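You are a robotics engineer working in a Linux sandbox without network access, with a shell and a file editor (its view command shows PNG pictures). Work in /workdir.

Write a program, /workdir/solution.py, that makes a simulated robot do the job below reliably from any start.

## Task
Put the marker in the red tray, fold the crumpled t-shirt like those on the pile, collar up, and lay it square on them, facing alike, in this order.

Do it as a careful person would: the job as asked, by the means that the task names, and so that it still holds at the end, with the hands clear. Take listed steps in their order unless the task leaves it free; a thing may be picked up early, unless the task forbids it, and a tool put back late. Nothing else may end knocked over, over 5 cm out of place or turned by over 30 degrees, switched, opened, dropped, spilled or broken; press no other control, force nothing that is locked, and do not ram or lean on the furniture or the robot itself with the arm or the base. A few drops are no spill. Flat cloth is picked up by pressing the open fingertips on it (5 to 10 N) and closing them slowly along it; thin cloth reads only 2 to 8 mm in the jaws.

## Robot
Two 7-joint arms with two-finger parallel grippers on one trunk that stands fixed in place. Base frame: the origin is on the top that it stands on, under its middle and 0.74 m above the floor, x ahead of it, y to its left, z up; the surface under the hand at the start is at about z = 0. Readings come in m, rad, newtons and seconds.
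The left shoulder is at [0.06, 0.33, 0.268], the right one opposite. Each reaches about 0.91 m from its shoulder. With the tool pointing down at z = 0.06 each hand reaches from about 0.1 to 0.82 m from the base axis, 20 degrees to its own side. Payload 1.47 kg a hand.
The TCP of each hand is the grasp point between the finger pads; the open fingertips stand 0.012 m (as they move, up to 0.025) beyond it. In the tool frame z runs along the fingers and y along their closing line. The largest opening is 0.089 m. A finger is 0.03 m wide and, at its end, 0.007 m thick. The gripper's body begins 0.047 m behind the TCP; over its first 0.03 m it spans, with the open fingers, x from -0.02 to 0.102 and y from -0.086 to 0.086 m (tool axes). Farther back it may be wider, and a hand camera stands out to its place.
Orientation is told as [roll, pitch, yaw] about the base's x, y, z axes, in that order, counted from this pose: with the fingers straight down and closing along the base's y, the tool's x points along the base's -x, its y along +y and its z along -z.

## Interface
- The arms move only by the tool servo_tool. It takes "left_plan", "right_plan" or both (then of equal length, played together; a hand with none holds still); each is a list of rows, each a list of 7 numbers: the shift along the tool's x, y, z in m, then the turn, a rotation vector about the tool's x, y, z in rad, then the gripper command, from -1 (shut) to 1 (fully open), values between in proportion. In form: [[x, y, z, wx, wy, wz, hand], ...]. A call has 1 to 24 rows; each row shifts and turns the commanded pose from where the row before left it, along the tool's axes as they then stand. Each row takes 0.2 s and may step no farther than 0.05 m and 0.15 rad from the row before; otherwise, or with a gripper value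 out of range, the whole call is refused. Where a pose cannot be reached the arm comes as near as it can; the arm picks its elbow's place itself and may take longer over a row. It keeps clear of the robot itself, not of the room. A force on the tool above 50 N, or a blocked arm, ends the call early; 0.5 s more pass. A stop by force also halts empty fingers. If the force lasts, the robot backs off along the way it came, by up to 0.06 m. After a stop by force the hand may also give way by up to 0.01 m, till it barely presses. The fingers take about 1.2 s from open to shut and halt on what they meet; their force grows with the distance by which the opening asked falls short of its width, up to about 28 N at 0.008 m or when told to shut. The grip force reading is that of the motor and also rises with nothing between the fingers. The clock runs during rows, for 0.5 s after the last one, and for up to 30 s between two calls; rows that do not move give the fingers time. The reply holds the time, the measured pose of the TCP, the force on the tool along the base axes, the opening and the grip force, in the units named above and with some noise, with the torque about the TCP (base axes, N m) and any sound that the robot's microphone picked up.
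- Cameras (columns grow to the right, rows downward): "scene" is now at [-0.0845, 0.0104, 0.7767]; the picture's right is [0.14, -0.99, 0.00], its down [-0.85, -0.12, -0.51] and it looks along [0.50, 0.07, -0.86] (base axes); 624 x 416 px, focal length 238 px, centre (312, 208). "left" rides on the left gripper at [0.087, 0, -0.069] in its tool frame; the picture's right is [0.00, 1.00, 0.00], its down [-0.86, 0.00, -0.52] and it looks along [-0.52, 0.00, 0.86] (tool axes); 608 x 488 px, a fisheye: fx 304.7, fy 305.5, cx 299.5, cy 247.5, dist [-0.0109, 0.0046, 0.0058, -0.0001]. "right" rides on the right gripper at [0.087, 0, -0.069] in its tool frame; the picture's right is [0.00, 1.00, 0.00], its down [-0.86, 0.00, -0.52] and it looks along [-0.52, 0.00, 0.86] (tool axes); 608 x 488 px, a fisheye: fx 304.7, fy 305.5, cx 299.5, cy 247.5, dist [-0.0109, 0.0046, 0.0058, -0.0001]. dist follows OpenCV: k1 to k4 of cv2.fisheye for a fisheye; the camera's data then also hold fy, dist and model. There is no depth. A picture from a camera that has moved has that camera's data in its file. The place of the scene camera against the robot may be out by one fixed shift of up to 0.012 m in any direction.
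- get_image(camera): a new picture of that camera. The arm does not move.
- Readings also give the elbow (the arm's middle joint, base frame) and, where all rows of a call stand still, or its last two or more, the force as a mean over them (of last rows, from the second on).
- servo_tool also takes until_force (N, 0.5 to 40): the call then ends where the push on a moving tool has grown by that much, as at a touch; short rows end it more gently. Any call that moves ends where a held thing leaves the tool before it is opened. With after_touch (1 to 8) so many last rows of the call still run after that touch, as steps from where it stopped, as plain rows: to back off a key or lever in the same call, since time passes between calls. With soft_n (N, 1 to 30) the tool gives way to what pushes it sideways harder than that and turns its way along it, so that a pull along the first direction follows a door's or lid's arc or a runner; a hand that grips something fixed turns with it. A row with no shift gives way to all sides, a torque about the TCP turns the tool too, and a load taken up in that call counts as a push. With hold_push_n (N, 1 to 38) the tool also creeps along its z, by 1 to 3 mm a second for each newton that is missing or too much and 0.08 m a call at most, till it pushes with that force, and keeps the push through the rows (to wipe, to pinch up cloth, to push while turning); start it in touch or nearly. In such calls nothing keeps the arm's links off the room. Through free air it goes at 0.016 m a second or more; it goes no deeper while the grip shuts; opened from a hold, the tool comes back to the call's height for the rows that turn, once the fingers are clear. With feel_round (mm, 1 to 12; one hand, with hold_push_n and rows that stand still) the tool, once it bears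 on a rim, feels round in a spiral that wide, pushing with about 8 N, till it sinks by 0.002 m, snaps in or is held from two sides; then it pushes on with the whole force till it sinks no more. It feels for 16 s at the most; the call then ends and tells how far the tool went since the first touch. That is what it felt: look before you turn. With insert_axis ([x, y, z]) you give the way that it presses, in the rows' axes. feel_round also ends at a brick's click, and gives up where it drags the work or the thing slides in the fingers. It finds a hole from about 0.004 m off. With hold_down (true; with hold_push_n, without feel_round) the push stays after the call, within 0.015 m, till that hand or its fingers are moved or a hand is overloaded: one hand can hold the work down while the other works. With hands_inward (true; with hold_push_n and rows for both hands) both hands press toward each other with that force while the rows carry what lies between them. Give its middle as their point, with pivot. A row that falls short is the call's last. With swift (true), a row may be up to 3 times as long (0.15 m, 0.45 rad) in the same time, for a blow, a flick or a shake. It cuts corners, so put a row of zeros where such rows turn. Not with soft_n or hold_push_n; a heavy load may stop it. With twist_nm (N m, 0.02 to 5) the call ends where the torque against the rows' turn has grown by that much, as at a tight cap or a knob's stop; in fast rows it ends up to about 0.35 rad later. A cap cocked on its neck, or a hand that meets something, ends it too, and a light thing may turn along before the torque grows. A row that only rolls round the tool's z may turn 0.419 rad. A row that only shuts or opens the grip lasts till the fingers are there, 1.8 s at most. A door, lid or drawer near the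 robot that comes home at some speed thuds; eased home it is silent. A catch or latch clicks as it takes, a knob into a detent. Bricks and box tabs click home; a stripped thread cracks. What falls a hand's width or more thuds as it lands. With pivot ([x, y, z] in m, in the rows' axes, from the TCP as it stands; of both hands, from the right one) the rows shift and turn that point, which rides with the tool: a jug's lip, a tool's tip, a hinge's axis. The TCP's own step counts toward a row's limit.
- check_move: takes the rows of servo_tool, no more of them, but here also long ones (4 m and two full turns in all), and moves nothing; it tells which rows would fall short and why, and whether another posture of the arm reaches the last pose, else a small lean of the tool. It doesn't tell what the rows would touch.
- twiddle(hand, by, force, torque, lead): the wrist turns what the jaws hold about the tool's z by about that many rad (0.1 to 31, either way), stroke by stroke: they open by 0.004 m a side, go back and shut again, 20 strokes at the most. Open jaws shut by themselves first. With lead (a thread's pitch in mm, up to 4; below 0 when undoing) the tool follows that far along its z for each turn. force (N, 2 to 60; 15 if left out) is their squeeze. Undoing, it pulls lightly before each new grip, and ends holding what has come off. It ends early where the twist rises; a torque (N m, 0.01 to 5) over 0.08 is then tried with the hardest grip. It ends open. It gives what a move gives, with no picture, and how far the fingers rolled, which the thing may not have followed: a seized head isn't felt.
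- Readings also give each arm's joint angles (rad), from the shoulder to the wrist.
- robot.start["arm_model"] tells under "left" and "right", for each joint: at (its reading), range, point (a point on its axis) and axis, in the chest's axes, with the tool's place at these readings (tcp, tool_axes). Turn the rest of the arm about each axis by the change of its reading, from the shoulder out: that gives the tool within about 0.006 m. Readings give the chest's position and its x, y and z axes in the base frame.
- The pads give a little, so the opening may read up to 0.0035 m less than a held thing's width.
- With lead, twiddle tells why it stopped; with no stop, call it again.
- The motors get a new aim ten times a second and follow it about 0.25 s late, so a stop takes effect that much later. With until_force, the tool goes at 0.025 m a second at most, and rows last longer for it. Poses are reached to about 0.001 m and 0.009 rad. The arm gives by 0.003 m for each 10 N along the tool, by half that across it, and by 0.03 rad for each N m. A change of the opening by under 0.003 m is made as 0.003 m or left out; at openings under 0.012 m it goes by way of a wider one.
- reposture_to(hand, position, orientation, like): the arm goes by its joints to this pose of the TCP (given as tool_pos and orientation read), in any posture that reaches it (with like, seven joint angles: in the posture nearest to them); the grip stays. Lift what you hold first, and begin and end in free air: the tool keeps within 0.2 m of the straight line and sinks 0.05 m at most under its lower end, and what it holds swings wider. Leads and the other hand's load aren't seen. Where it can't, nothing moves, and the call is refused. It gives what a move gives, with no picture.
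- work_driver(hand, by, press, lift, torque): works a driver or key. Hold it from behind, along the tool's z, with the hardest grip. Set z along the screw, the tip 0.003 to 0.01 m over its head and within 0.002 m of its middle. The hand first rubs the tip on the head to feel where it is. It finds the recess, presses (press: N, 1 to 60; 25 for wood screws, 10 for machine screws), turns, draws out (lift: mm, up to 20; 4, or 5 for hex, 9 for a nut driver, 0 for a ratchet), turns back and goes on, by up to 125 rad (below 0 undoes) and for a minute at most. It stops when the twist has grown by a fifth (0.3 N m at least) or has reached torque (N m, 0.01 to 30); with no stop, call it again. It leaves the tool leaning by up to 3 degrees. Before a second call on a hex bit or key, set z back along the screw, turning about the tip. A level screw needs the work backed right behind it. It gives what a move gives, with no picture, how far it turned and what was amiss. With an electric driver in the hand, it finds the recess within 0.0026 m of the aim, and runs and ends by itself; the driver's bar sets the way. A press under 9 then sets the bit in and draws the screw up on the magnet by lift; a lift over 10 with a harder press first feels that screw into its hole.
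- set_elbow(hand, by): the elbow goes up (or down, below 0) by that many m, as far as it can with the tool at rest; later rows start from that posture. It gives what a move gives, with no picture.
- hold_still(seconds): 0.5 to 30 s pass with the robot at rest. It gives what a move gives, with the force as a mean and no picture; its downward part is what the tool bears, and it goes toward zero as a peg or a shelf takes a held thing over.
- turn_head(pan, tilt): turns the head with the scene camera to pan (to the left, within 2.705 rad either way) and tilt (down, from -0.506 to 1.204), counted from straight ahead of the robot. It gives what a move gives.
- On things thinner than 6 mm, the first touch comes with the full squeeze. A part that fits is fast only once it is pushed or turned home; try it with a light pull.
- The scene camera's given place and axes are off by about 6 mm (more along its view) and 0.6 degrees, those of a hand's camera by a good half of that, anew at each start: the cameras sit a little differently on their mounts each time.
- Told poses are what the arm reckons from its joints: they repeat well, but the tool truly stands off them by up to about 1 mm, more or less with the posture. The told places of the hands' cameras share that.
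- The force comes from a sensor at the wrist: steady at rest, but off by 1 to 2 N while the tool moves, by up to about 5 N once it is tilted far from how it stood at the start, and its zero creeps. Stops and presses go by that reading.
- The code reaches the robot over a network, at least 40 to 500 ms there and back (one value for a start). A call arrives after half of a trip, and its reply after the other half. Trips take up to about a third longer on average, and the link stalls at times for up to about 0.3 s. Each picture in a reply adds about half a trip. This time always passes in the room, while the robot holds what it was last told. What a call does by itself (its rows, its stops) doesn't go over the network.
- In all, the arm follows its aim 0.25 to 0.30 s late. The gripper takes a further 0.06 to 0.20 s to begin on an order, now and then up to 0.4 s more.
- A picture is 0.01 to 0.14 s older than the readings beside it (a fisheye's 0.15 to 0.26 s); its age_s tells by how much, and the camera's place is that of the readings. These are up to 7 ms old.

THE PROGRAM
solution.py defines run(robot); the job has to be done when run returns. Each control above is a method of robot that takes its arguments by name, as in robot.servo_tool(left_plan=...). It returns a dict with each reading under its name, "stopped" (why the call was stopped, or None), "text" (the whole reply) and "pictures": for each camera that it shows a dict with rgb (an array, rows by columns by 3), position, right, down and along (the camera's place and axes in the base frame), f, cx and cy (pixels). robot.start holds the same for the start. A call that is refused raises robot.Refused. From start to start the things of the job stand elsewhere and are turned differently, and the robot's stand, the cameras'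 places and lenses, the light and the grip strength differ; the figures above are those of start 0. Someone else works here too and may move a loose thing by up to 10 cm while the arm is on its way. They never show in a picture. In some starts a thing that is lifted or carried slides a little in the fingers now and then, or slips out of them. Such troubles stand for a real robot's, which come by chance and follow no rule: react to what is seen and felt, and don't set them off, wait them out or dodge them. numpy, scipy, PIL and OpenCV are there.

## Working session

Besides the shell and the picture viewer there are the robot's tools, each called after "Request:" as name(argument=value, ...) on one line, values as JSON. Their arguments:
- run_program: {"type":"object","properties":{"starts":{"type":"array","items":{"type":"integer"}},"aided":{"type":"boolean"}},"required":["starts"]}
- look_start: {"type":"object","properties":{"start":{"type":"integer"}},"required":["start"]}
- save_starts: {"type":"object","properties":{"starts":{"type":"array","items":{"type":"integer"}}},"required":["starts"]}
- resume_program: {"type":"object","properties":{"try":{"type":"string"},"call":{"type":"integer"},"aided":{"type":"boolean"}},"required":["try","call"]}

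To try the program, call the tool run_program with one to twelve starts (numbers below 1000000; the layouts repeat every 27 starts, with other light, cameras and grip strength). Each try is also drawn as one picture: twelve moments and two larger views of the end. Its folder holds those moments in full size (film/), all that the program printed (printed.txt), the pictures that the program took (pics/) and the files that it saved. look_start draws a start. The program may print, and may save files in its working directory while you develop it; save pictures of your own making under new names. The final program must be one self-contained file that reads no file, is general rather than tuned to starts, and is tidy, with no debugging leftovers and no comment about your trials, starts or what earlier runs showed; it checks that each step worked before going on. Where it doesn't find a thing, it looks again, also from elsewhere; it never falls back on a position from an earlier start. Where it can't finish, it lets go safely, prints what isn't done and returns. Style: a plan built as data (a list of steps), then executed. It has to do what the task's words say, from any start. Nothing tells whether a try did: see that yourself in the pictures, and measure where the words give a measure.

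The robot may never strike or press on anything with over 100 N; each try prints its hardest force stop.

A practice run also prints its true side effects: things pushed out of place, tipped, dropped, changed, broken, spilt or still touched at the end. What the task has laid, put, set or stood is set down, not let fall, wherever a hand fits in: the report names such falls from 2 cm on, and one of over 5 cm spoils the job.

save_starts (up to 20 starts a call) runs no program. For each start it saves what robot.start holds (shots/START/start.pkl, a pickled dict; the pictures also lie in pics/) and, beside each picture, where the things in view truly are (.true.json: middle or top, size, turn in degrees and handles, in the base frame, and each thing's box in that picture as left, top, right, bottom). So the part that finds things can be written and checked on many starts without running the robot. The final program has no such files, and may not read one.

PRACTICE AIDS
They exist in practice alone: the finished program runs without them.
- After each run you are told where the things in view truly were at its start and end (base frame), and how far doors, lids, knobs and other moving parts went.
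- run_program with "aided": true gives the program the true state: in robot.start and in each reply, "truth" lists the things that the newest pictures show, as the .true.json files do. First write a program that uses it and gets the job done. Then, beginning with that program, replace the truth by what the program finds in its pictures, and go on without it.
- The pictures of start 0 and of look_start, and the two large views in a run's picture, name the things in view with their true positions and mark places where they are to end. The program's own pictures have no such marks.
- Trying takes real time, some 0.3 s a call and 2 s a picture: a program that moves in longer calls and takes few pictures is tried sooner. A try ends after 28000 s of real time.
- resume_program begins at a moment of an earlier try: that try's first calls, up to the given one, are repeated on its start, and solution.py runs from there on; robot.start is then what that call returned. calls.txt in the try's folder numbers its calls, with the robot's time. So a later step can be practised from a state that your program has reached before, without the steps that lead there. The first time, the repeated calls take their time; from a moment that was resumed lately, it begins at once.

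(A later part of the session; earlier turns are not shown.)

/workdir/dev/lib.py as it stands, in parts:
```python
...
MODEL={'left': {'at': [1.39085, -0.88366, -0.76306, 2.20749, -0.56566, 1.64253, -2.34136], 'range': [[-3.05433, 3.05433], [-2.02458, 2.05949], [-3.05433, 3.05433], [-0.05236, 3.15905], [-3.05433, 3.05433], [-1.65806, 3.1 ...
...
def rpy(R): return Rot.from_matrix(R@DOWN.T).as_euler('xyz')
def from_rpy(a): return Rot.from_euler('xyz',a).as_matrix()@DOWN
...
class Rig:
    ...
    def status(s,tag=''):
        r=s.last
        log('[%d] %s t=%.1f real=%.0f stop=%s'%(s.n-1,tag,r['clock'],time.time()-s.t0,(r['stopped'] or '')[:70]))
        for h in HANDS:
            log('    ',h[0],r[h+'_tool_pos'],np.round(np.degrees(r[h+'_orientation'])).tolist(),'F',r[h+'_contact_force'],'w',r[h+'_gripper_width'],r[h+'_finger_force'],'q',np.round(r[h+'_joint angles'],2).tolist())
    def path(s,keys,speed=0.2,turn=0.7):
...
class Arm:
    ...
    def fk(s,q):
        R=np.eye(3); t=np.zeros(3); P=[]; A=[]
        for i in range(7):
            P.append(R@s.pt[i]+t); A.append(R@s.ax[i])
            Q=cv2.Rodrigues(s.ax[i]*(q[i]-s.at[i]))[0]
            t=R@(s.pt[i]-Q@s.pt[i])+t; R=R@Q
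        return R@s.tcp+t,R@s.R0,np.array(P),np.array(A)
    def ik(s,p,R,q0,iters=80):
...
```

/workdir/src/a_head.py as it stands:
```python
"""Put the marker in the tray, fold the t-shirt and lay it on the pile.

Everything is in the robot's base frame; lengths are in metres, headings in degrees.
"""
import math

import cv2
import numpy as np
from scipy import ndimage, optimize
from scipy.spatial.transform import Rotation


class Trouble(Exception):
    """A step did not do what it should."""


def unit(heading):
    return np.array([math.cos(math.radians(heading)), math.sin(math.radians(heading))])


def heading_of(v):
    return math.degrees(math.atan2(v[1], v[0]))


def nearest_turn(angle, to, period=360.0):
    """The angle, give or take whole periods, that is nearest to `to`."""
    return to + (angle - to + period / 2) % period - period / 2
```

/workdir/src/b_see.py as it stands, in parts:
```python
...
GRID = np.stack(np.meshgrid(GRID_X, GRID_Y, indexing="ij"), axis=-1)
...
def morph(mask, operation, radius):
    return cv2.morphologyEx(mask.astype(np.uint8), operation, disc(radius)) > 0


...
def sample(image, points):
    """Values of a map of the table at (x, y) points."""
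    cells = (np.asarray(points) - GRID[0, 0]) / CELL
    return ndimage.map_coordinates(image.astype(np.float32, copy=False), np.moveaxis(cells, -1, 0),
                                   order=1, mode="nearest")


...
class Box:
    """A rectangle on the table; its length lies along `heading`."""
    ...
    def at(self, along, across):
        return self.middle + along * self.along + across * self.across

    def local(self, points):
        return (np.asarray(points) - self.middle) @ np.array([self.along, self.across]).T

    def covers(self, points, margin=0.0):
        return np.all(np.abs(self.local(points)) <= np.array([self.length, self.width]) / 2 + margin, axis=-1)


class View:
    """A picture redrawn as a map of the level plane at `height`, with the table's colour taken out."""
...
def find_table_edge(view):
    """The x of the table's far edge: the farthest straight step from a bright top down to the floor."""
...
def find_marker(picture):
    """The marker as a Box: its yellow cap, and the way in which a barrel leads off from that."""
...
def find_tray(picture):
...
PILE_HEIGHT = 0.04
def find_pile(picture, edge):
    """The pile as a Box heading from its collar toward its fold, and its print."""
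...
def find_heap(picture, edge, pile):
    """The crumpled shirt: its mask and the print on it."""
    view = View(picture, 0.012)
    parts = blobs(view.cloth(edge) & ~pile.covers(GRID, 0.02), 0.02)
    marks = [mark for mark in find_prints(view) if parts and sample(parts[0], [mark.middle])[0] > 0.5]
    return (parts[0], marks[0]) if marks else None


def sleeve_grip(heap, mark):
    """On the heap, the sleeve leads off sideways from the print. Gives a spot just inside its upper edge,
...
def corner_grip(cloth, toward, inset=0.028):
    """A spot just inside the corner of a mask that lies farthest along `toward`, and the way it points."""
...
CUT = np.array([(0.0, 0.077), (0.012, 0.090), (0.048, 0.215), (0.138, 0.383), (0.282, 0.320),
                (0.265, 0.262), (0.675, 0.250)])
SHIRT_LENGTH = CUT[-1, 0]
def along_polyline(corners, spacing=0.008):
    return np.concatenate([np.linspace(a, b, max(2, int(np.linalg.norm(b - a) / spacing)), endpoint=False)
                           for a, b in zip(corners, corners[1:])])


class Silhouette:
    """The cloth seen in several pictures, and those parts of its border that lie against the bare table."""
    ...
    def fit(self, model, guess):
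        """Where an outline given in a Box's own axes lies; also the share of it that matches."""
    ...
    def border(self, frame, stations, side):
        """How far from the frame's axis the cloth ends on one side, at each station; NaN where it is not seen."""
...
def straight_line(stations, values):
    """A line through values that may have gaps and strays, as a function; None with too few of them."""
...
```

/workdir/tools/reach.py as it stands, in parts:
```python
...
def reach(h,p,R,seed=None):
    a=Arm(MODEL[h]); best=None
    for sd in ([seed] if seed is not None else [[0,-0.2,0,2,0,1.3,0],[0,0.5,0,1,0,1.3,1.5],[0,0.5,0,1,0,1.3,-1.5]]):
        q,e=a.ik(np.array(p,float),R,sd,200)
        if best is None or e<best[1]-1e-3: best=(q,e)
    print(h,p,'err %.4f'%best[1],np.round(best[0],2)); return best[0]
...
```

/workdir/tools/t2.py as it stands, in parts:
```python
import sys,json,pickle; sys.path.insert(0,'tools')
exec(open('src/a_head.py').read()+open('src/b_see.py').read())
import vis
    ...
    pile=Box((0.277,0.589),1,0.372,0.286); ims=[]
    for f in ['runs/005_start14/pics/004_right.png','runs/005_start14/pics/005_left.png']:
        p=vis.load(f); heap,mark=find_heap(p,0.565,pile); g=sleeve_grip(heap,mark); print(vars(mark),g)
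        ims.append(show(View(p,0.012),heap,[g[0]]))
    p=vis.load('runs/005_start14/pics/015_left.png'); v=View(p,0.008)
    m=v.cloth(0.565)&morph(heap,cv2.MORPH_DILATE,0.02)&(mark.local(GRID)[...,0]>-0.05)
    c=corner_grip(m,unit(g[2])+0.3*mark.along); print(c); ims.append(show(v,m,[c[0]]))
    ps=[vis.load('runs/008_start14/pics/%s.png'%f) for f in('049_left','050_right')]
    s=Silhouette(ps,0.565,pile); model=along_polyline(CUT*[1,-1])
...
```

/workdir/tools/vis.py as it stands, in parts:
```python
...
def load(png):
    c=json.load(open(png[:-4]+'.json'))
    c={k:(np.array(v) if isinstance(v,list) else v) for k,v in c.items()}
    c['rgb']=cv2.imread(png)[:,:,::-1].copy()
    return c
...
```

View /workdir/v/m2.png

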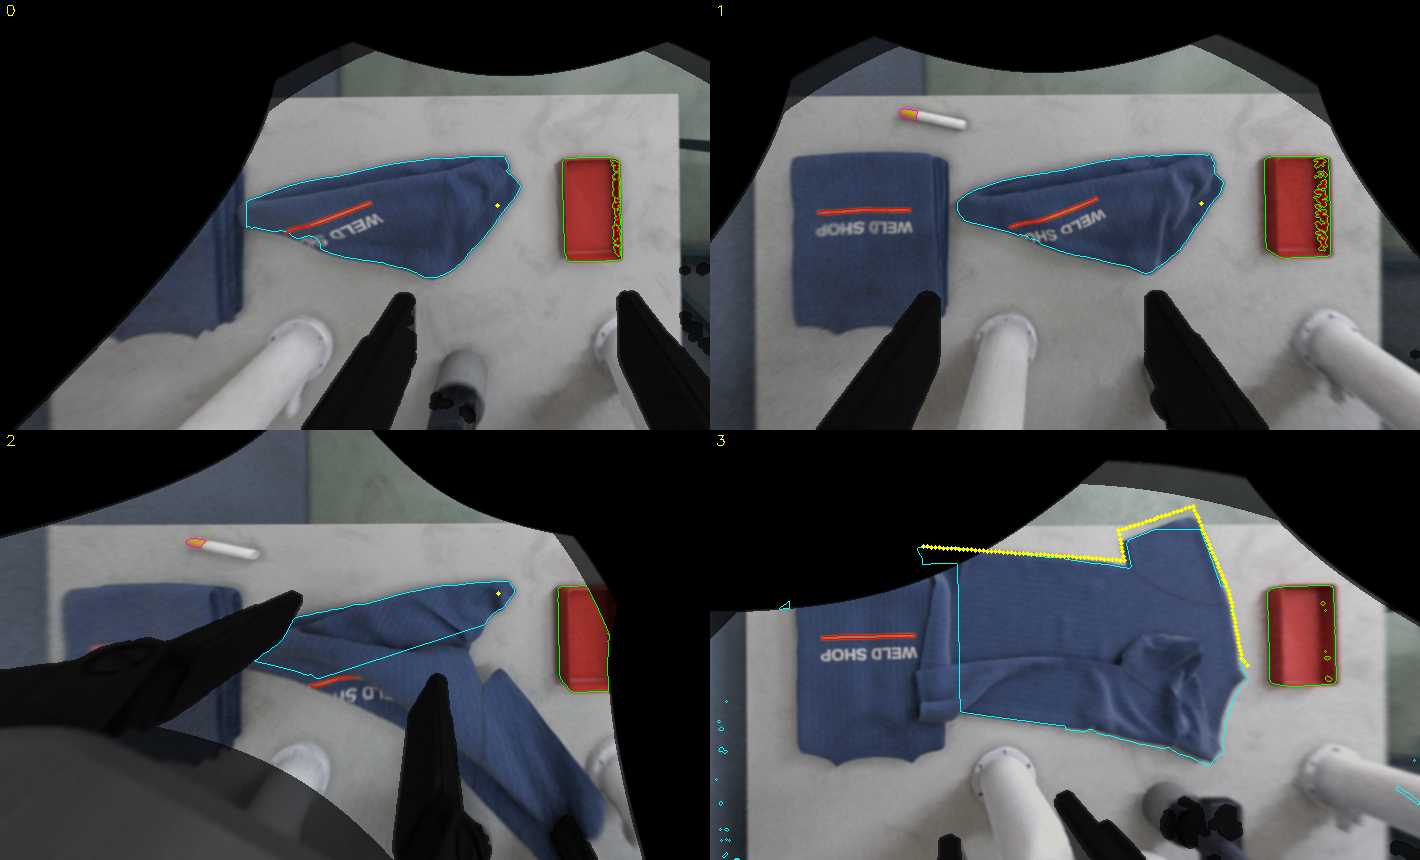

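```bash
cd /workdir; python3 - <<'E'
s=open('src/b_see.py').read()
s=s.replace("""image.astype(np.float32, copy=False), np.moveaxis(cells, -1, 0),
                                   order=1, mode="nearest")""","""image, np.moveaxis(cells, -1, 0), output=float, order=1, mode="nearest")""")
open('src/b_see.py','w').write(s)
E
sed -i 's/unit(g\[2\])+0.3\*mark.along/unit(g[2])-0.2*mark.along/' tools/t2.py; python3 tools/t2.py | tail -8
cat > src/c_move.py <<'E'


# ---------------------------------------------------------------- moving

HANDS = ("left", "right")
SHOULDERS = {"left": np.array([0.06, 0.33, 0.268]), "right": np.array([0.06, -0.33, 0.268])}
FINGERS_DOWN = np.diag([-1.0, 1.0, -1.0])
FINGERTIP = 0.025
WIDE_OPEN = 0.089
ROW_TIME, ROW_TURN, MOST_ROWS = 0.2, 0.135, 24
ELBOW_UP = [0.0, -0.4, 0.0, 1.9, 0.0, 1.5, 0.0]


class At:
    """An aim for one hand's fingertips. What is left out stays as it is.

    The fingers close across `yaw`, and the camera sits opposite to it. `lean` is the (x, y) angle by
    which they point away from straight down; left out, it is the least that the arm needs."""

    def __init__(self, place=None, z=None, yaw=None, grip=None, lean=None):
        self.place, self.z, self.yaw, self.grip, self.lean = place, z, yaw, grip, lean


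def needed_lean(hand, tip):
    """The least lean, toward or away from the shoulder, that keeps the wrist well within its reach."""
    offset = tip - SHOULDERS[hand]
    distance = np.hypot(*offset[:2])
    for lean in sorted(range(-60, 81), key=abs):
        sin, cos = math.sin(math.radians(lean)), math.cos(math.radians(lean))
        out, up = distance - 0.272 * sin - 0.076 * cos, offset[2] + 0.272 * cos - 0.076 * sin
        if out > 0.12 and 0.185 <= math.hypot(out, up) <= 0.615:
            return lean * offset[:2] / distance
    return 65 * offset[:2] / distance


def tool_pose(state):
    """TCP and axes for a hand's state: fingertip x, y, z, yaw, lean x, lean y, opening."""
    axes = (Rotation.from_rotvec(np.radians([state[5], -state[4], 0.0]))
            * Rotation.from_euler("z", state[3], degrees=True)).as_matrix() @ FINGERS_DOWN
    return state[:3] - FINGERTIP * axes[:, 2], axes


class Hands:
    """Both arms, moved through aims in the base frame."""

    def __init__(self, robot):
        self.robot, self.reading = robot, robot.start
        self.state = {}
        for hand in HANDS:
            opening = self.opening(hand)
            self.state[hand] = self.measured(hand, 180.0, opening if opening > 0.025 else 0.0)

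    def opening(self, hand):
        return self.reading[hand + "_gripper_width"]

    def tip(self, hand):
        return self.state[hand][:3].copy()

    def measured(self, hand, yaw_near, opening):
        turn = Rotation.from_euler("xyz", self.reading[hand + "_orientation"])
        fingers = turn.apply([0.0, 0.0, -1.0])
        lean = math.degrees(math.acos(np.clip(-fingers[2], -1, 1))) * unit(heading_of(fingers))
        upright = Rotation.from_rotvec(np.radians([-lean[1], lean[0], 0.0])) * turn
        yaw = nearest_turn(heading_of(upright.apply([1.0, 0.0, 0.0])), yaw_near)
        return np.array([*(self.reading[hand + "_tool_pos"] + FINGERTIP * fingers), yaw, *lean, opening])

    def note(self, reply):
        """Take in a reply. A hand that was stopped or fell short goes on from where it is."""
        self.reading = {**self.reading, **reply}
        for hand, state in self.state.items():
            now = self.measured(hand, state[3], state[6])
            astray = np.linalg.norm(now[:3] - state[:3]) > 0.015 or np.abs(now - state)[3:6].max() > 6
            if reply["stopped"] or astray:
                self.state[hand] = now
        return reply["stopped"]

    @staticmethod
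    def aimed(hand, state, aim):
        state = state.copy()
        for index, value in ((slice(0, 2), aim.place), (2, aim.z), (3, aim.yaw), (6, aim.grip)):
            if value is not None:
                state[index] = value
        if aim.lean is not None:
            state[4:6] = aim.lean
        elif aim.place is not None:
            state[4:6] = needed_lean(hand, state[:3])
        return state

    @staticmethod
    def steps(start, end, speed):
        """The states, a row apart, that lead from one state of the hands to another."""
        count = 1
        for hand in end:
            change = end[hand] - start[hand]
            turn = math.radians(math.hypot(change[3], np.linalg.norm(change[4:6])))
            count = max(count, np.linalg.norm(change[:3]) / (speed * ROW_TIME), turn / ROW_TURN)
        count = math.ceil(count - 1e-6)
        return [{hand: start[hand] + (end[hand] - start[hand]) * i / count for hand in end}
                for i in range(1, count + 1)]

    def rows(self, hand, states):
        position, axes = tool_pose(self.state[hand])
        rows = []
        for state in states:
            next_position, next_axes = tool_pose(state[hand])
            turn = Rotation.from_matrix(axes.T @ next_axes).as_rotvec()
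            grip = np.clip(2 * state[hand][6] / WIDE_OPEN - 1, -1, 1)
            rows.append([float(v) for v in (*axes.T @ (next_position - position), *turn, grip)])
            position, axes = next_position, next_axes
        return rows

    def move(self, *waypoints, speed=0.22, until_force=None):
        """Pass through waypoints, each a dict of hand -> At. With `until_force`, tells whether it touched."""
        hands = [hand for hand in HANDS if any(hand in waypoint for waypoint in waypoints)]
        path = [{hand: self.state[hand] for hand in hands}]
        for waypoint in waypoints:
            goal = {hand: self.aimed(hand, path[-1][hand], waypoint.get(hand, At())) for hand in hands}
            path += self.steps(path[-1], goal, speed)
        path = path[1:]
        guard = {"until_force": until_force} if until_force else {}
        for _ in range(12):
            path = self.steps(self.state, path[0], speed) + path[1:]
            count = math.ceil(len(path) / math.ceil(len(path) / MOST_ROWS))
            part, path = path[:count], path[count:]
            plans = {hand + "_plan": self.rows(hand, part) for hand in hands}
            self.state.update(part[-1])
            stopped = self.note(self.robot.servo_tool(**plans, **guard))
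            if stopped and not until_force:
                raise Trouble(f"a move was stopped: {stopped}")
            if stopped or not path:
                return bool(stopped)
        raise Trouble("an arm cannot follow its path")

    def reposture(self, hand, aim):
        """Go by the joints to a posture from which the wrist can turn far either way."""
        state = self.aimed(hand, self.state[hand], aim)
        position, axes = tool_pose(state)
        angles = Rotation.from_matrix(axes @ FINGERS_DOWN).as_euler("xyz")
        reply = self.robot.reposture_to(hand=hand, position=position.tolist(), orientation=angles.tolist(),
                                        like=ELBOW_UP)
        self.state[hand] = state
        self.note(reply)

    def touch(self, hand, lowest, force):
        """Lower a hand till it presses with `force`, and give the height of its fingertips there."""
        if not self.move({hand: At(z=lowest)}, speed=0.1, until_force=force):
            raise Trouble(f"the {hand} hand felt nothing beneath it")
        return self.tip(hand)[2]

    def picture(self, camera):
        """A picture taken after the camera has come to rest."""
        return self.robot.get_image(camera=camera)["pictures"][camera]
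E
cat > src/d_job.py <<'E'


# ---------------------------------------------------------------- the job

PINCH = 0.04
MARKER_GRIP = 0.04
SURVEYS = (
    {"left": At((0.36, 0.50), 0.40, 180, lean=(8, 0)), "right": At((0.38, -0.04), 0.38, 180, lean=(6, 0))},
    {"left": At((0.45, 0.42), 0.45, 200, lean=(5, 0)), "right": At((0.45, -0.12), 0.45, 160, lean=(5, 0))},
    {"left": At((0.30, 0.58), 0.50, 160, lean=(15, 0)), "right": At((0.30, 0.02), 0.50, 200, lean=(15, 0))},
)
RIGHT_ASIDE = At((0.36, -0.56), 0.36, 180, lean=(5, 0))


class Job:
    """What is known of the table, and the steps of the job."""

    def __init__(self, robot):
        self.hands = Hands(robot)
        self.edge = self.pile = self.pile_print = self.tray = self.shirt = None

    # ---- looking and handling

    def search(self, name, find, views):
        """Look from one place after another till `find` gives something for the hands' pictures."""
        for view in views:
            if view:
                self.hands.move(view)
            found = find()
            if found is not None:
                return found
        raise Trouble(f"{name} was not found")

    def pinch(self, spots, top, opening=PINCH):
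        """Press the open fingertips on the cloth and close them along it. `spots`: hand -> (place, yaw)."""
        hands = self.hands
        hands.move({hand: At(place, top + 0.07, yaw, opening) for hand, (place, yaw) in spots.items()},
                   {hand: At(place, top) for hand, (place, _) in spots.items()})
        heights = {hand: hands.touch(hand, -0.006, 5.0) for hand in spots}
        hands.move({hand: At(z=heights[hand] - 0.001, grip=opening / 2) for hand in spots},
                   {hand: At(grip=0.0) for hand in spots})
        self.check_hold(*spots)

    def check_hold(self, *hands):
        for hand in hands:
            if self.hands.opening(hand) < 0.0012:
                raise Trouble(f"the {hand} hand holds no cloth")

    def let_go(self, *hands):
        self.hands.move({hand: At(grip=PINCH) for hand in hands})

    def rise(self, *hands):
        return {hand: At(z=max(self.hands.tip(hand)[2] + 0.05, 0.15)) for hand in hands}

    # ---- getting ready

    def get_ready(self):
        self.hands.reposture("right", RIGHT_ASIDE)
        self.hands.reposture("left", SURVEYS[0]["left"])

    def survey(self):
        def table_and_pile():
            picture = self.hands.picture("left")
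            edge = find_table_edge(View(picture))
            pile = edge and find_pile(picture, edge)
            return (edge, *pile) if pile else None

        left_views = [{"left": view["left"]} for view in SURVEYS]
        self.edge, self.pile, self.pile_print = self.search("the pile", table_and_pile, [None] + left_views[1:])
        self.tray = self.search("the tray", lambda: find_tray(self.hands.picture("right")),
                                [None, {"right": At((0.45, -0.42), 0.45)}, {"right": At((0.28, -0.4), 0.5)}])

    # ---- the marker

    def pick_marker(self):
        hands = self.hands

        def look():
            return find_marker(hands.picture("left"))

        marker = self.search("the marker", look, [None] + [{"left": view["left"]} for view in SURVEYS])
        for _ in range(3):
            yaw = nearest_turn(marker.heading, 135, 180)
            hands.move({"left": At(marker.middle, 0.10, yaw, MARKER_GRIP + 0.03)})
            expected, marker = marker, self.search("the marker", look, [None, {"left": At(z=0.3)}])
            if np.linalg.norm(marker.middle - expected.middle) < 0.025:
                break
        yaw = nearest_turn(marker.heading, yaw, 180)
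        hands.move({"left": At(marker.middle, 0.06, yaw, MARKER_GRIP)}, {"left": At(z=0.028)})
        height = hands.touch("left", -0.006, 3.0)
        if height > 0.01:
            raise Trouble("the fingers landed on something beside the marker")
        hands.move({"left": At(z=height + 0.002)}, {"left": At(grip=0.0)})
        hands.move({"left": At(z=0.08)})
        if not 0.012 < hands.opening("left") < 0.026:
            raise Trouble("the marker is not in the fingers")

    def put_marker(self):
        hands = self.hands
        yaw = nearest_turn(self.tray.heading, 160, 180)
        hands.move({"left": At((self.edge - 0.18, 0.25), 0.085)},
                   {"left": At(self.tray.middle + (0.0, 0.13), 0.085, yaw)})
        self.tray = self.search("the tray", lambda: find_tray(hands.picture("right")) or
                                find_tray(hands.picture("left")), [None, {"left": At(z=0.25)}])
        yaw = nearest_turn(self.tray.heading, yaw, 180)
        hands.move({"left": At(self.tray.middle, 0.07, yaw)}, {"left": At(z=0.025)})
        hands.touch("left", -0.006, 2.5)
        hands.move({"left": At(grip=MARKER_GRIP)})
        hands.move({"left": At(z=0.14)})

    def check_marker(self):
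        picture = self.hands.picture("left")
        marker = find_marker(picture)
        self.tray = find_tray(picture) or self.tray
        if marker is None or not self.tray.covers([marker.at(0.05, 0), marker.at(-0.05, 0)]).all():
            raise Trouble("the marker is not in the tray")

    # ---- spreading the shirt, with the near side folded in

    def take_sleeve(self):
        hands = self.hands
        hands.move({"left": At((0.42, 0.3), 0.3, 160, PINCH)})
        views = [{"right": view["right"]} for view in SURVEYS]
        self.heap, self.heap_print = self.search(
            "the shirt", lambda: find_heap(hands.picture("right"), self.edge, self.pile), views)
        spot, edge_heading, self.outward = sleeve_grip(self.heap, self.heap_print)
        self.pinch({"right": (spot, nearest_turn(edge_heading - 10, 180, 180))}, 0.03)

    def take_hem(self):
        hands, mark = self.hands, self.heap_print
        sleeve, out = hands.tip("right")[:2], unit(self.outward)
        hands.move({"right": At(sleeve - 0.015 * mark.along, 0.095)},
                   {"right": At(sleeve - 0.145 * mark.along - 0.025 * out, 0.125),
                    "left": At(sleeve + 0.18 * mark.along - 0.12 * out, 0.2, 150)})
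        self.check_hold("right")
        cloth = View(hands.picture("left"), 0.008).cloth(self.edge)
        cloth &= morph(self.heap, cv2.MORPH_DILATE, 0.02) & (mark.local(GRID)[..., 0] > -0.05)
        if not cloth.any():
            raise Trouble("no hem lies under the sleeve")
        spot, heading = corner_grip(cloth, out - 0.2 * mark.along, 0.025)
        self.pinch({"left": (spot, nearest_turn(self.outward + 215, 180))}, 0.03)

    def spread(self):
        """Hang the shirt out beyond the table's edge and draw it back over the edge, which smooths it."""
        hands = self.hands
        tray_side = max(self.tray.at(a * self.tray.length / 2, b * self.tray.width / 2)[1]
                        for a in (-1, 1) for b in (-1, 1))
        right = self.right_y = tray_side + 0.135
        left = self.left_y = right + 0.505
        out = self.edge + 0.12
        forward = (45, 0)
        hands.move({"left": At(hands.tip("left")[:2] + (0.03, 0.055), 0.18), "right": At((0.27, right - 0.13), 0.28)},
                   {"left": At((0.47, left - 0.12), 0.53, 270, lean=forward),
                    "right": At((0.47, right - 0.12), 0.53, 135, lean=forward)})
        self.check_hold("left", "right")
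        hands.move({"left": At((out + 0.03, left - 0.06), 0.53), "right": At((out + 0.03, right - 0.06), 0.53, 120)},
                   {"left": At((out, left - 0.015), 0.38), "right": At((out, right - 0.015), 0.38)})
        hands.move({"left": At((self.edge + 0.06, left), 0.075), "right": At((self.edge + 0.055, right), 0.055)},
                   {"left": At((0.38, left), 0.075), "right": At((0.29, right + 0.005), 0.055, 110)})
        hands.move({"left": At((0.22, left), 0.195), "right": At((0.16, right + 0.005), 0.274, 100)})
        self.check_hold("left", "right")
        hands.picture("right")

    def fold_near_side(self):
        hands = self.hands
        left, right = self.left_y, self.right_y
        hands.move({"left": At((0.185, left), 0.11), "right": At((0.14, right - 0.005), 0.16)},
                   {"left": At((0.19, left), 0.085), "right": At((0.18, right - 0.01), 0.08)},
                   {"left": At((0.205, left), 0.06), "right": At((0.215, right - 0.01), 0.025)}, speed=0.14)
        hands.picture("scene")
        self.let_go("left", "right")
        self.shirt = Box((0.235, right - 0.12), 84)
        hands.move(self.rise("left", "right"), self.overview())

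    # ---- the far side

    def overview(self):
        return {"left": At((0.36, 0.42), 0.40, 180, lean=(8, 0)), "right": At((0.36, -0.03), 0.40, 180, lean=(8, 0))}

    def silhouette(self, height=0.004):
        return Silhouette([self.hands.picture(hand) for hand in HANDS], self.edge, self.pile, height)

    def fold_far_side(self):
        hands = self.hands
        seen = self.silhouette()
        shirt, match = seen.fit(along_polyline(CUT * [1, -1]), self.shirt)
        stations = np.arange(0.06, 0.62, 0.015)
        near = straight_line(stations, seen.border(shirt, stations, 1))
        seam = straight_line(stations, np.where(stations > 0.3, seen.border(shirt, stations, -1), np.nan))
        print("far side", shirt.middle, shirt.heading, match, near and near([0.1, 0.65]), seam and seam([0.3, 0.65]))
        if match < 0.7 or near is None or seam is None:
            raise Trouble("the shirt does not lie flat")
        self.shirt = shirt
        width = self.pile.width
        stations = {"left": SHIRT_LENGTH - 0.04, "right": 0.145}
        folds = {"left": width - 0.025 - near(stations["left"]), "right": width - 0.003 - near(stations["right"])}
        grips = {"left": seam(stations["left"]) - 0.018, "right": 0.335}
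        for hand in HANDS:
            room = (self.edge - 0.028 - shirt.at(stations[hand], 0)[0]) / -shirt.across[0]
            grips[hand] = min(grips[hand], room)
        yaws = {"left": shirt.heading + 180, "right": shirt.heading}
        self.pinch({hand: (shirt.at(stations[hand], -grips[hand]), yaws[hand]) for hand in HANDS}, 0.045)
        floors = {"left": PILE_HEIGHT + 0.02, "right": 0.03}
        arc = []
        for share, lift in ((0.12, 0.45), (0.4, 0.8), (0.7, 0.6), (1.0, 0.0)):
            waypoint = {}
            for hand in HANDS:
                end = 2 * folds[hand] - (grips[hand] - 0.045)
                across = grips[hand] + share * (end - grips[hand])
                flap = grips[hand] - folds[hand]
                waypoint[hand] = At(shirt.at(stations[hand], -across), floors[hand] * min(1, 0.5 + share) + lift * 0.8 * flap)
            arc.append(waypoint)
        hands.move(*arc, speed=0.14)
        self.check_hold("left", "right")
        hands.picture("scene")
        self.let_go("left", "right")
        hands.move(self.rise("left", "right"), self.overview())

    # ---- in half

    def fold_in_half(self):
        hands = self.hands
        seen = self.silhouette(0.008)
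        stations = np.arange(0.06, 0.62, 0.015)
        near = straight_line(stations, seen.border(self.shirt, stations, 1))
        far = straight_line(stations, seen.border(self.shirt, stations, -1))
        if near is None or far is None:
            raise Trouble("the folded sides are not seen")
        axis = (near - far) / 2
        strip = Box(self.shirt.at(0, axis(0)), self.shirt.heading + math.degrees(math.atan(axis(1) - axis(0))))
        half = (near(0.06) + far(0.06)) / 2 - 0.028
        spots = {}
        for hand, side in (("left", -1), ("right", 1)):
            start = Box(strip.at(0.15, side * half), strip.heading + 90)
            spots[hand] = start.at(0, seen.border(start, [0], 1)[0] - 0.022)
        print("strip", strip.middle, strip.heading, (near + far)([0.06, 0.65]), spots)
        self.pinch({hand: (spots[hand], strip.heading + 90) for hand in HANDS}, 0.035)
        middle = (spots["left"] + spots["right"]) / 2
        span = np.linalg.norm(spots["left"] - spots["right"]) - 0.005

        def shoulders(place, z, heading):
            frame = Box(place, heading)
            return {"left": At(frame.at(0, -span / 2), z, heading + 90), "right": At(frame.at(0, span / 2), z, heading + 90)}

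        hands.move(shoulders(middle + (0.01, 0.03), 0.08, strip.heading), shoulders(middle + (0.06, 0.0), 0.24, 88),
                   shoulders((0.31, middle[1] - 0.09), 0.33, 90))
        self.check_hold("left", "right")
        hands.picture("scene")
        hands.picture("left")
        hands.picture("right")
        y = middle[1] - 0.09
        hands.move(shoulders((0.31, y + 0.07), 0.30, 90), shoulders((0.31, y + 0.25), 0.14, 90),
                   shoulders((0.31, y + 0.35), 0.035, 90), speed=0.16)
        hands.picture("scene")
        self.let_go("left", "right")
        hands.move(self.rise("left", "right"), self.overview())
        self.silhouette()


PLAN = [
    Job.get_ready, Job.survey, Job.pick_marker, Job.put_marker, Job.check_marker, Job.take_sleeve, Job.take_hem,
    Job.spread, Job.fold_near_side, Job.fold_far_side, Job.fold_in_half,
]
E
cat > dev/hook.py <<'E'


# ======== development hooks
import time, json, pickle, base64, traceback, builtins
np.set_printoptions(precision=4, suppress=True, linewidth=200)
def log(*a):
    with open('log.txt', 'a') as f: builtins.print(*a, file=f)
def print(*a):
    log('PRINT', *a); builtins.print(*a)
class Spy:
    def __init__(s, robot):
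        s.r = robot; s.start = robot.start; s.Refused = robot.Refused; s.n = FIRST_CALL; s.t0 = time.time()
    def __getattr__(s, name):
        f = getattr(s.r, name)
        def call(**kw):
            r = f(**kw); s.n += 1
            if name == 'get_image':
                c = r['pictures'][kw['camera']]; tag = 'c%03d_%s' % (s.n, kw['camera'])
                cv2.imwrite(tag + '.png', c['rgb'][:, :, ::-1])
                json.dump({k: (v.tolist() if hasattr(v, 'tolist') else v) for k, v in c.items() if k != 'rgb'}, open(tag + '.json', 'w'))
                log('[%d] pic' % s.n, tag, c.get('age_s'))
                for t in r.get('truth', []) or []:
                    if isinstance(t, dict) and 'own_corners' in t: log('      TRUTH', {k: v for k, v in t.items() if k in ('own_corners', 'neck', 'top_z')})
            elif 'left_tool_pos' in r:
                log('[%d] %s rows=%s t=%.1f real=%.0f %s' % (s.n, name, len(kw.get('left_plan') or kw.get('right_plan') or []), r['clock'], time.time() - s.t0, (r['stopped'] or '')[:150]))
                for h in HANDS:
                    if h + '_plan' in kw or kw.get('hand') == h:
                        log('     ', h[0], r[h + '_tool_pos'], np.round(np.degrees(r[h + '_orientation'])).tolist(), 'F', r[h + '_contact_force'], 'w', r[h + '_gripper_width'], 'q', np.round(r[h + '_joint angles'], 2).tolist())
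            return r
        return call
_note = Hands.note
def note(self, reply):
    before = dict(self.state); out = _note(self, reply)
    for h in HANDS:
        if before[h] is not self.state[h] and not reply['stopped']: log('   SHORT', h, before[h], self.state[h])
    return out
Hands.note = note
def plain(v):
    if isinstance(v, Box): return ('Box', v.middle.tolist(), float(v.heading), float(v.length), float(v.width))
    if isinstance(v, np.ndarray): return ('np', v.tolist()) if v.size < 100 else None
    if isinstance(v, dict): return {k: plain(x) for k, x in v.items()}
    if isinstance(v, (np.floating, np.integer)): return float(v)
    return v if isinstance(v, (int, float, str, type(None))) else None
def unplain(v):
    if isinstance(v, tuple): return Box(*v[1:]) if v[0] == 'Box' else np.array(v[1])
    if isinstance(v, dict): return {k: unplain(x) for k, x in v.items()}
    return v
def snapshot(job, spy, name):
    log('STATE', spy.n, name, repr((plain({k: v for k, v in vars(job).items() if k != 'hands'}), plain(job.hands.state))))
def run(robot):
    spy = Spy(robot); job = Job(spy)
    if STATE:
        vars(job).update(unplain(STATE[0])); job.hands.state = unplain(STATE[1])
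    try:
        for step in STEPS:
            snapshot(job, spy, step.__name__); step(job)
        snapshot(job, spy, 'end')
    except Exception:
        print(traceback.format_exc()[-600:])
E
cat > tools/build.py <<'E'
# usage: build.py [try call [extra.py]]  -> solution.py with hooks
import sys,re,glob
src=''.join(open(f).read() for f in sorted(glob.glob('src/*.py')))
a=sys.argv[1:]; extra=[x for x in a if x.endswith('.py')]; a=[x for x in a if not x.endswith('.py')]
tail='\nSTATE=None\nFIRST_CALL=0\nSTEPS=PLAN\n'
if a:
    line=[l for l in open('runs/%s/log.txt'%a[0]) if l.startswith('STATE %s '%a[1])][-1]
    _,n,name,st=line.split(' ',3)
    if len(a)>2: name=a[2]
    tail='\nSTATE=%s\nFIRST_CALL=%s\nSTEPS=PLAN[([s.__name__ for s in PLAN]+["end"]).index("%s"):]\n'%(st.strip(),n,name)
open('solution.py','w').write(src+open('dev/hook.py').read()+tail+''.join(open(e).read() for e in extra))
compile(open('solution.py').read(),'s','exec')
E
python3 tools/build.py; python3 -m pyflakes solution.py 2>&1 | head
```

```text
{'middle': array([0.331, 0.226]), 'heading': 18.072091468096005, 'length': np.float64(0.011254168994654137), 'width': np.float64(0.17654127542311296), 'along': array([0.951, 0.31 ]), 'across': array([-0.31 ,  0.951])} (array([ 0.353, -0.065]), -33.11134196037198, -71.92790853190401)
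(array([ 0.431, -0.08 ]), -75.30482046845029)
[ 0.189 -0.146] 81.9653773871193 1.0
[0.11  0.103 0.099 0.094 0.087 0.09  0.089 0.087 0.084 0.083 0.08  0.079
 0.073 0.078 0.079 0.074 0.075 0.073 0.074 0.075 0.074 0.074 0.075 0.074
 0.075 0.073   nan] [0.238 0.254 0.293 0.33    nan   nan   nan   nan   nan 0.335 0.325 0.26
 0.261 0.26  0.259 0.261 0.26  0.263 0.26  0.259 0.259 0.258 0.257 0.256
 0.255 0.253   nan]
python3.13: No module named pyflakes
```

```bash
cd /workdir; cat > tools/mock.py <<'E'
import sys,os,pickle,inspect; sys.path.insert(0,'/workdir/tools'); sys.path.insert(0,'/workdir/dev')
import numpy as np, vis
from lib import Arm,MODEL,from_rpy,rpy,Rot
R5='/workdir/runs/005_start14/pics/'; R8='/workdir/runs/008_start14/pics/'
CANNED={'survey':{'left':R5+'005_left','right':R5+'004_right'},'pick_marker':{'left':R5+'005_left'},'put_marker':{'left':R5+'005_left','right':R5+'004_right'},
 'take_sleeve':{'right':R5+'004_right'},'take_hem':{'left':R5+'015_left'},None:{'left':R8+'049_left','right':R8+'050_right','scene':R8+'048_scene'}}
if os.path.exists('/workdir/tools/canned.py'): exec(open('/workdir/tools/canned.py').read())
def seg(a,b,c,d):
    t=np.linspace(0,1,9)[:,None]; P=a+t*(b-a); Q=c+t*(d-c)
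    return np.linalg.norm(P[:,None]-Q[None],axis=2).min()
class Mock:
    class Refused(Exception): pass
    def __init__(s,state=None):
        s.start=pickle.load(open('/workdir/shots/14/start.pkl','rb')); s.t=0
        s.arm={h:Arm(MODEL[h]) for h in MODEL}; s.p={h:np.array(s.start[h+'_tool_pos']) for h in MODEL}
        s.R={h:from_rpy(s.start[h+'_orientation']) for h in MODEL}; s.q={h:np.array(s.start[h+'_joint angles']) for h in MODEL}; s.w={h:0.089 for h in MODEL}
        if state:
            for h in MODEL:
                s.p[h],s.R[h]=G['tool_pose'](np.array(state[h][1])); s.w[h]=max(state[h][1][6],0.003); s.q[h]=s.arm[h].ik(s.p[h],s.R[h],[0,-0.4,0,1.9,0,1.5,0],300)[0]
            s.start=s.reply()
    def step(s): return [f.function for f in inspect.stack() if f.filename=='sol' and f.function not in('call','run')]
    def reply(s,stopped=None):
        r={'clock':s.t,'stopped':stopped}
        for h in MODEL: r.update({h+'_tool_pos':s.p[h].round(4).tolist(),h+'_orientation':rpy(s.R[h]).tolist(),h+'_gripper_width':s.w[h],h+'_contact_force':[0,0,0],h+'_joint angles':s.q[h].tolist(),h+'_finger_force':0})
        return r
    def reposture_to(s,hand,position,orientation,like):
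        s.p[hand]=np.array(position); s.R[hand]=from_rpy(orientation); s.q[hand],e=s.arm[hand].ik(s.p[hand],s.R[hand],like,300); s.t+=4
        return s.reply()
    def links(s,h):
        c,C,P,A=s.arm[h].fk(s.q[h]); b=P[0]*[1,1,0]
        return [(b,P[0],0.06),(P[0],P[3],0.06),(P[3],P[4],0.05),(P[4],P[6],0.05),(P[6],c-0.06*C[:,2],0.045),(c-0.07*C[:,2],c-0.07*C[:,2]+0.08*C[:,0],0.025),(c-0.06*C[:,2],c+0.02*C[:,2],0.02)]
    def servo_tool(s,until_force=None,**k):
        plans={h:k[h+'_plan'] for h in MODEL if h+'_plan' in k}; n=len(next(iter(plans.values()))); assert 1<=n<=24
        worst={}; gap=(1,); names=s.step()
        for i in range(n):
            for h,rows in plans.items():
                r=rows[i]; assert np.linalg.norm(r[:3])<=0.05 and np.linalg.norm(r[3:6])<=0.15,r
                s.p[h]=s.p[h]+s.R[h]@r[:3]; s.R[h]=s.R[h]@Rot.from_rotvec(r[3:6]).as_matrix()
                s.w[h]=max((r[6]+1)*0.0445,0.02 if any('marker' in x for x in names) else 0.003)
                s.q[h],e=s.arm[h].ik(s.p[h],s.R[h],s.q[h])
                if e>0.002: worst[h]=(round(e,3),s.p[h].round(2),s.q[h].round(2))
            L,R=s.links('left'),s.links('right')
            gap=min([gap]+[(round(seg(a,b,c,d)-r1-r2,3),i1,i2) for i1,(a,b,r1) in enumerate(L) for i2,(c,d,r2) in enumerate(R)])
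        s.t+=0.2*n+0.6
        if worst or gap[0]<0.05: print('MOCK',names[-1],worst,gap)
        if until_force:
            for h in plans:
                if s.p[h][2]<0.028: s.p[h][2]=0.028; s.t+=1.2; return s.reply('touch')
        return s.reply()
    def turn_head(s,**k): return s.reply()
    def hold_still(s,seconds): s.t+=seconds; return s.reply()
    def get_image(s,camera):
        f=None
        for name in s.step():
            f=f or CANNED.get(name,{}).get(camera)
        if isinstance(f,list): f=f.pop(0) if len(f)>1 else f[0]
        return {'pictures':{camera:vis.load((f or CANNED[None][camera])+'.png')}}
G={}; exec(compile(open('/workdir/solution.py').read(),'sol','exec'),G)
os.makedirs('/tmp/mock',exist_ok=True); os.chdir('/tmp/mock'); os.system('rm -f /tmp/mock/*')
G['STEPS']=[x for x in G['STEPS'] if x.__name__ not in ['check_marker']+sys.argv[1:]]
m=Mock(G['STATE'] and G['STATE'][1]); G['run'](m); print('time',m.t)
E
time python3 tools/mock.py; grep STATE /tmp/mock/log.txt | cut -c1-420 | sed -n '3p;8p'
```

```text
Traceback (most recent call last):
  File "sol", line 811, in run
  File "sol", line 561, in survey
  File "sol", line 524, in search
Trouble: the pile was not found

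time 11.0
real	0m1.500s
user	0m1.518s
sys	0m0.184s
```

```bash
cd /workdir; python3 - <<'E'
s=open('src/d_job.py').read()
s=s.replace('{"left": At((0.36, 0.50), 0.40, 180, lean=(8, 0)), "right"','{"left": At((0.36, 0.57), 0.42, 180, WIDE_OPEN, (6, 0)), "right"')
s=s.replace('{"left": At((0.45, 0.42), 0.45, 200, lean=(5, 0))','{"left": At((0.42, 0.52), 0.50, 190, WIDE_OPEN, (3, 0))').replace('{"left": At((0.30, 0.58), 0.50, 160, lean=(15, 0))','{"left": At((0.28, 0.62), 0.50, 170, WIDE_OPEN, (10, 0))')
s=s.replace('0.40, 180, lean=(8, 0)), "right": At((0.36, -0.03), 0.40, 180, lean=(8, 0))','0.42, 180, lean=(5, 0)), "right": At((0.36, -0.03), 0.42, 180, lean=(5, 0))')
open('src/d_job.py','w').write(s)
E
sed -i "s#^m=Mock#G['find_pile']=lambda p,e:(G['Box']((0.277,0.589),1,0.372,0.286),G['Box']((0.35,0.589),1,0.01,0.17))\nm=Mock#" tools/mock.py; python3 tools/build.py; python3 tools/mock.py;  grep STATE /tmp/mock/log.txt | cut -c1-520 | sed -n '3p;8p'
```

```text
far side [ 0.1881 -0.1457] 81.84108821250179 1.0 [0.092  0.0624] [0.263  0.2513]
strip [ 0.2752 -0.1582] 81.25345979626182 [0.3604 0.312 ] {'left': array([ 0.4387, -0.0963]), 'right': array([ 0.1323, -0.0856])}
time 104.8
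STATE 4 pick_marker ({'edge': 0.5709283884531905, 'pile': ('Box', [0.277, 0.589], 1.0, 0.372, 0.286), 'pile_print': ('Box', [0.35, 0.589], 1.0, 0.01, 0.17), 'tray': ('Box', [0.3437855340650616, -0.2613863174403957], -178.38646113872528, 0.20465122663889637, 0.11454610118218114), 'shirt': None}, {'left': ('np', [0.36, 0.57, 0.42, 180.0, 6.0, 0.0, 0.089]), 'right': ('np', [0.36, -0.56, 0.36, 180.0, 5.0, 0.0, 0.0888])})
STATE 33 fold_near_side ({'edge': 0.5709283884531905, 'pile': ('Box', [0.277, 0.589], 1.0, 0.372, 0.286), 'pile_print': ('Box', [0.35, 0.589], 1.0, 0.01, 0.17), 'tray': ('Box', [0.3437855340650616, -0.2613863174403957], -178.38646113872528, 0.20465122663889637, 0.11454610118218114), 'shirt': None, 'heap': None, 'heap_print': ('Box', [0.32460641399416884, 0.25577842565597736], 19.23479131912177, 0.008821996662946426, 0.1703658538931467), 'outward': -70.76520868087825, 'right_y': -0.06625470761804603, 'left_y': 0.438
```

```bash
cd /workdir; sed -i 's/tray_side + 0.135/tray_side + 0.19/' src/d_job.py; python3 tools/build.py; python3 tools/mock.py
```

```text
far side [ 0.1886 -0.1457] 81.89848553904025 1.0 [0.0923 0.0622] [0.2632 0.2516]
strip [ 0.2753 -0.1581] 81.27363107812022 [0.361  0.3117] {'left': array([ 0.4391, -0.0962]), 'right': array([ 0.1321, -0.0855])}
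time 104.8
```

Request:
run_program(starts=[14,6], aided=true)

```text
start 14: the program ran to its end; ended at 68 s after 33 calls; force stops 0; side effects: shirt is still touched; picture: runs/009_start14/film.png
truly, at the start (base frame, m): marker middle [0.521, 0.473, 0.01], turned 78.0 degrees; red tray top [0.343, -0.26, 0.004], turned 91.0 degrees; blue work t-shirt middle [0.352, 0.154, 0.02], its own corners (two of the hem, then the upper outer ends) [[0.428, -0.099, 0.01], [0.367, 0.095, 0.001], [0.333, 0.195, 0.02], [0.362, -0.111, 0.006]], the middle of its top edge [0.324, 0.108, 0.002], 25% lying open; red tray middle [0.343, -0.26, 0.013], turned 91.0 degrees; folded blue t-shirt middle [0.277, 0.589, 0.029], turned 91.0 degrees; folded blue t-shirt middle [0.271, 0.583, 0.01], turned 89.0 degrees
truly, at the end (base frame, m): marker middle [0.339, -0.264, 0.014], turned -179.0 degrees; red tray top [0.343, -0.26, 0.004], turned 91.0 degrees; blue work t-shirt middle [0.341, 0.159, 0.069], its own corners (two of the hem, then the upper outer ends) [[0.221, 0.516, 0.187], [0.541, 0.498, 0.005], [0.59, -0.048, -0.065], [0.152, -0.033, 0.274]], the middle of its top edge [0.269, -0.106, 0.022], 67% lying open; folded blue t-shirt middle [0.277, 0.589, 0.029], turned 91.0 degrees; folded blue t-shirt middle [0.271, 0.583, 0.01], turned 89.0 degrees; red tray middle [0.343, -0.26, 0.013], turned 91.0 degrees
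in run
    snapshot(job, spy, step.__name__); step(job)
                                       ~~~~^^^^^
  File "solution.py", line 652, in spread
    hands.move({"left": At((0.22, left), 0.195), "right": At((0.16, right + 0.005), 0.274, 100)})
    ~~~~~~~~~~^^^^^^^^^^^^^^^^^^^^^^^^^^^^^^^^^^^^^^^^^^^^^^^^^^^^^^^^^^^^^^^^^^^^^^^^^^^^^^^^^^^
  File "solution.py", line 469, in move
    raise Trouble(f"a move was stopped: {stopped}")
<run_path>.Trouble: a move was stopped: stopped in row 6 (left hand): the arm was blocked (forearm on something outside); the commanded pose is now the measured one

start 6: the program ran to its end; ended at 86 s after 33 calls; force stops 0; side effects: shirt is still touched; picture: runs/009_start6/film.png
truly, at the start (base frame, m): marker middle [0.563, 0.412, 0.01], turned 68.0 degrees; red tray top [0.363, -0.19, 0.004], turned 94.0 degrees; blue work t-shirt middle [0.402, 0.204, 0.02], its own corners (two of the hem, then the upper outer ends) [[0.478, -0.049, 0.01], [0.417, 0.145, 0.001], [0.383, 0.245, 0.02], [0.412, -0.061, 0.006]], the middle of its top edge [0.374, 0.158, 0.002], 25% lying open; red tray middle [0.363, -0.19, 0.013], turned 94.0 degrees
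truly, at the end (base frame, m): marker middle [0.36, -0.186, 0.014], turned -177.0 degrees; red tray top [0.363, -0.19, 0.004], turned 94.0 degrees; blue work t-shirt middle [0.362, 0.245, 0.055], its own corners (two of the hem, then the upper outer ends) [[0.25, 0.605, 0.168], [0.569, 0.583, 0.011], [0.64, 0.028, -0.028], [0.181, 0.044, 0.23]], the middle of its top edge [0.281, -0.027, 0.002], 70% lying open; folded blue t-shirt middle [0.326, 0.639, 0.029], turned 91.0 degrees; folded blue t-shirt middle [0.321, 0.633, 0.01], turned 89.0 degrees; red tray middle [0.363, -0.19, 0.013], turned 94.0 degrees
in run
    snapshot(job, spy, step.__name__); step(job)
                                       ~~~~^^^^^
  File "solution.py", line 652, in spread
    hands.move({"left": At((0.22, left), 0.195), "right": At((0.16, right + 0.005), 0.274, 100)})
    ~~~~~~~~~~^^^^^^^^^^^^^^^^^^^^^^^^^^^^^^^^^^^^^^^^^^^^^^^^^^^^^^^^^^^^^^^^^^^^^^^^^^^^^^^^^^^
  File "solution.py", line 469, in move
    raise Trouble(f"a move was stopped: {stopped}")
<run_path>.Trouble: a move was stopped: stopped in row 6 (left hand): the arm was blocked (forearm on something outside); the commanded pose is now the measured one
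```

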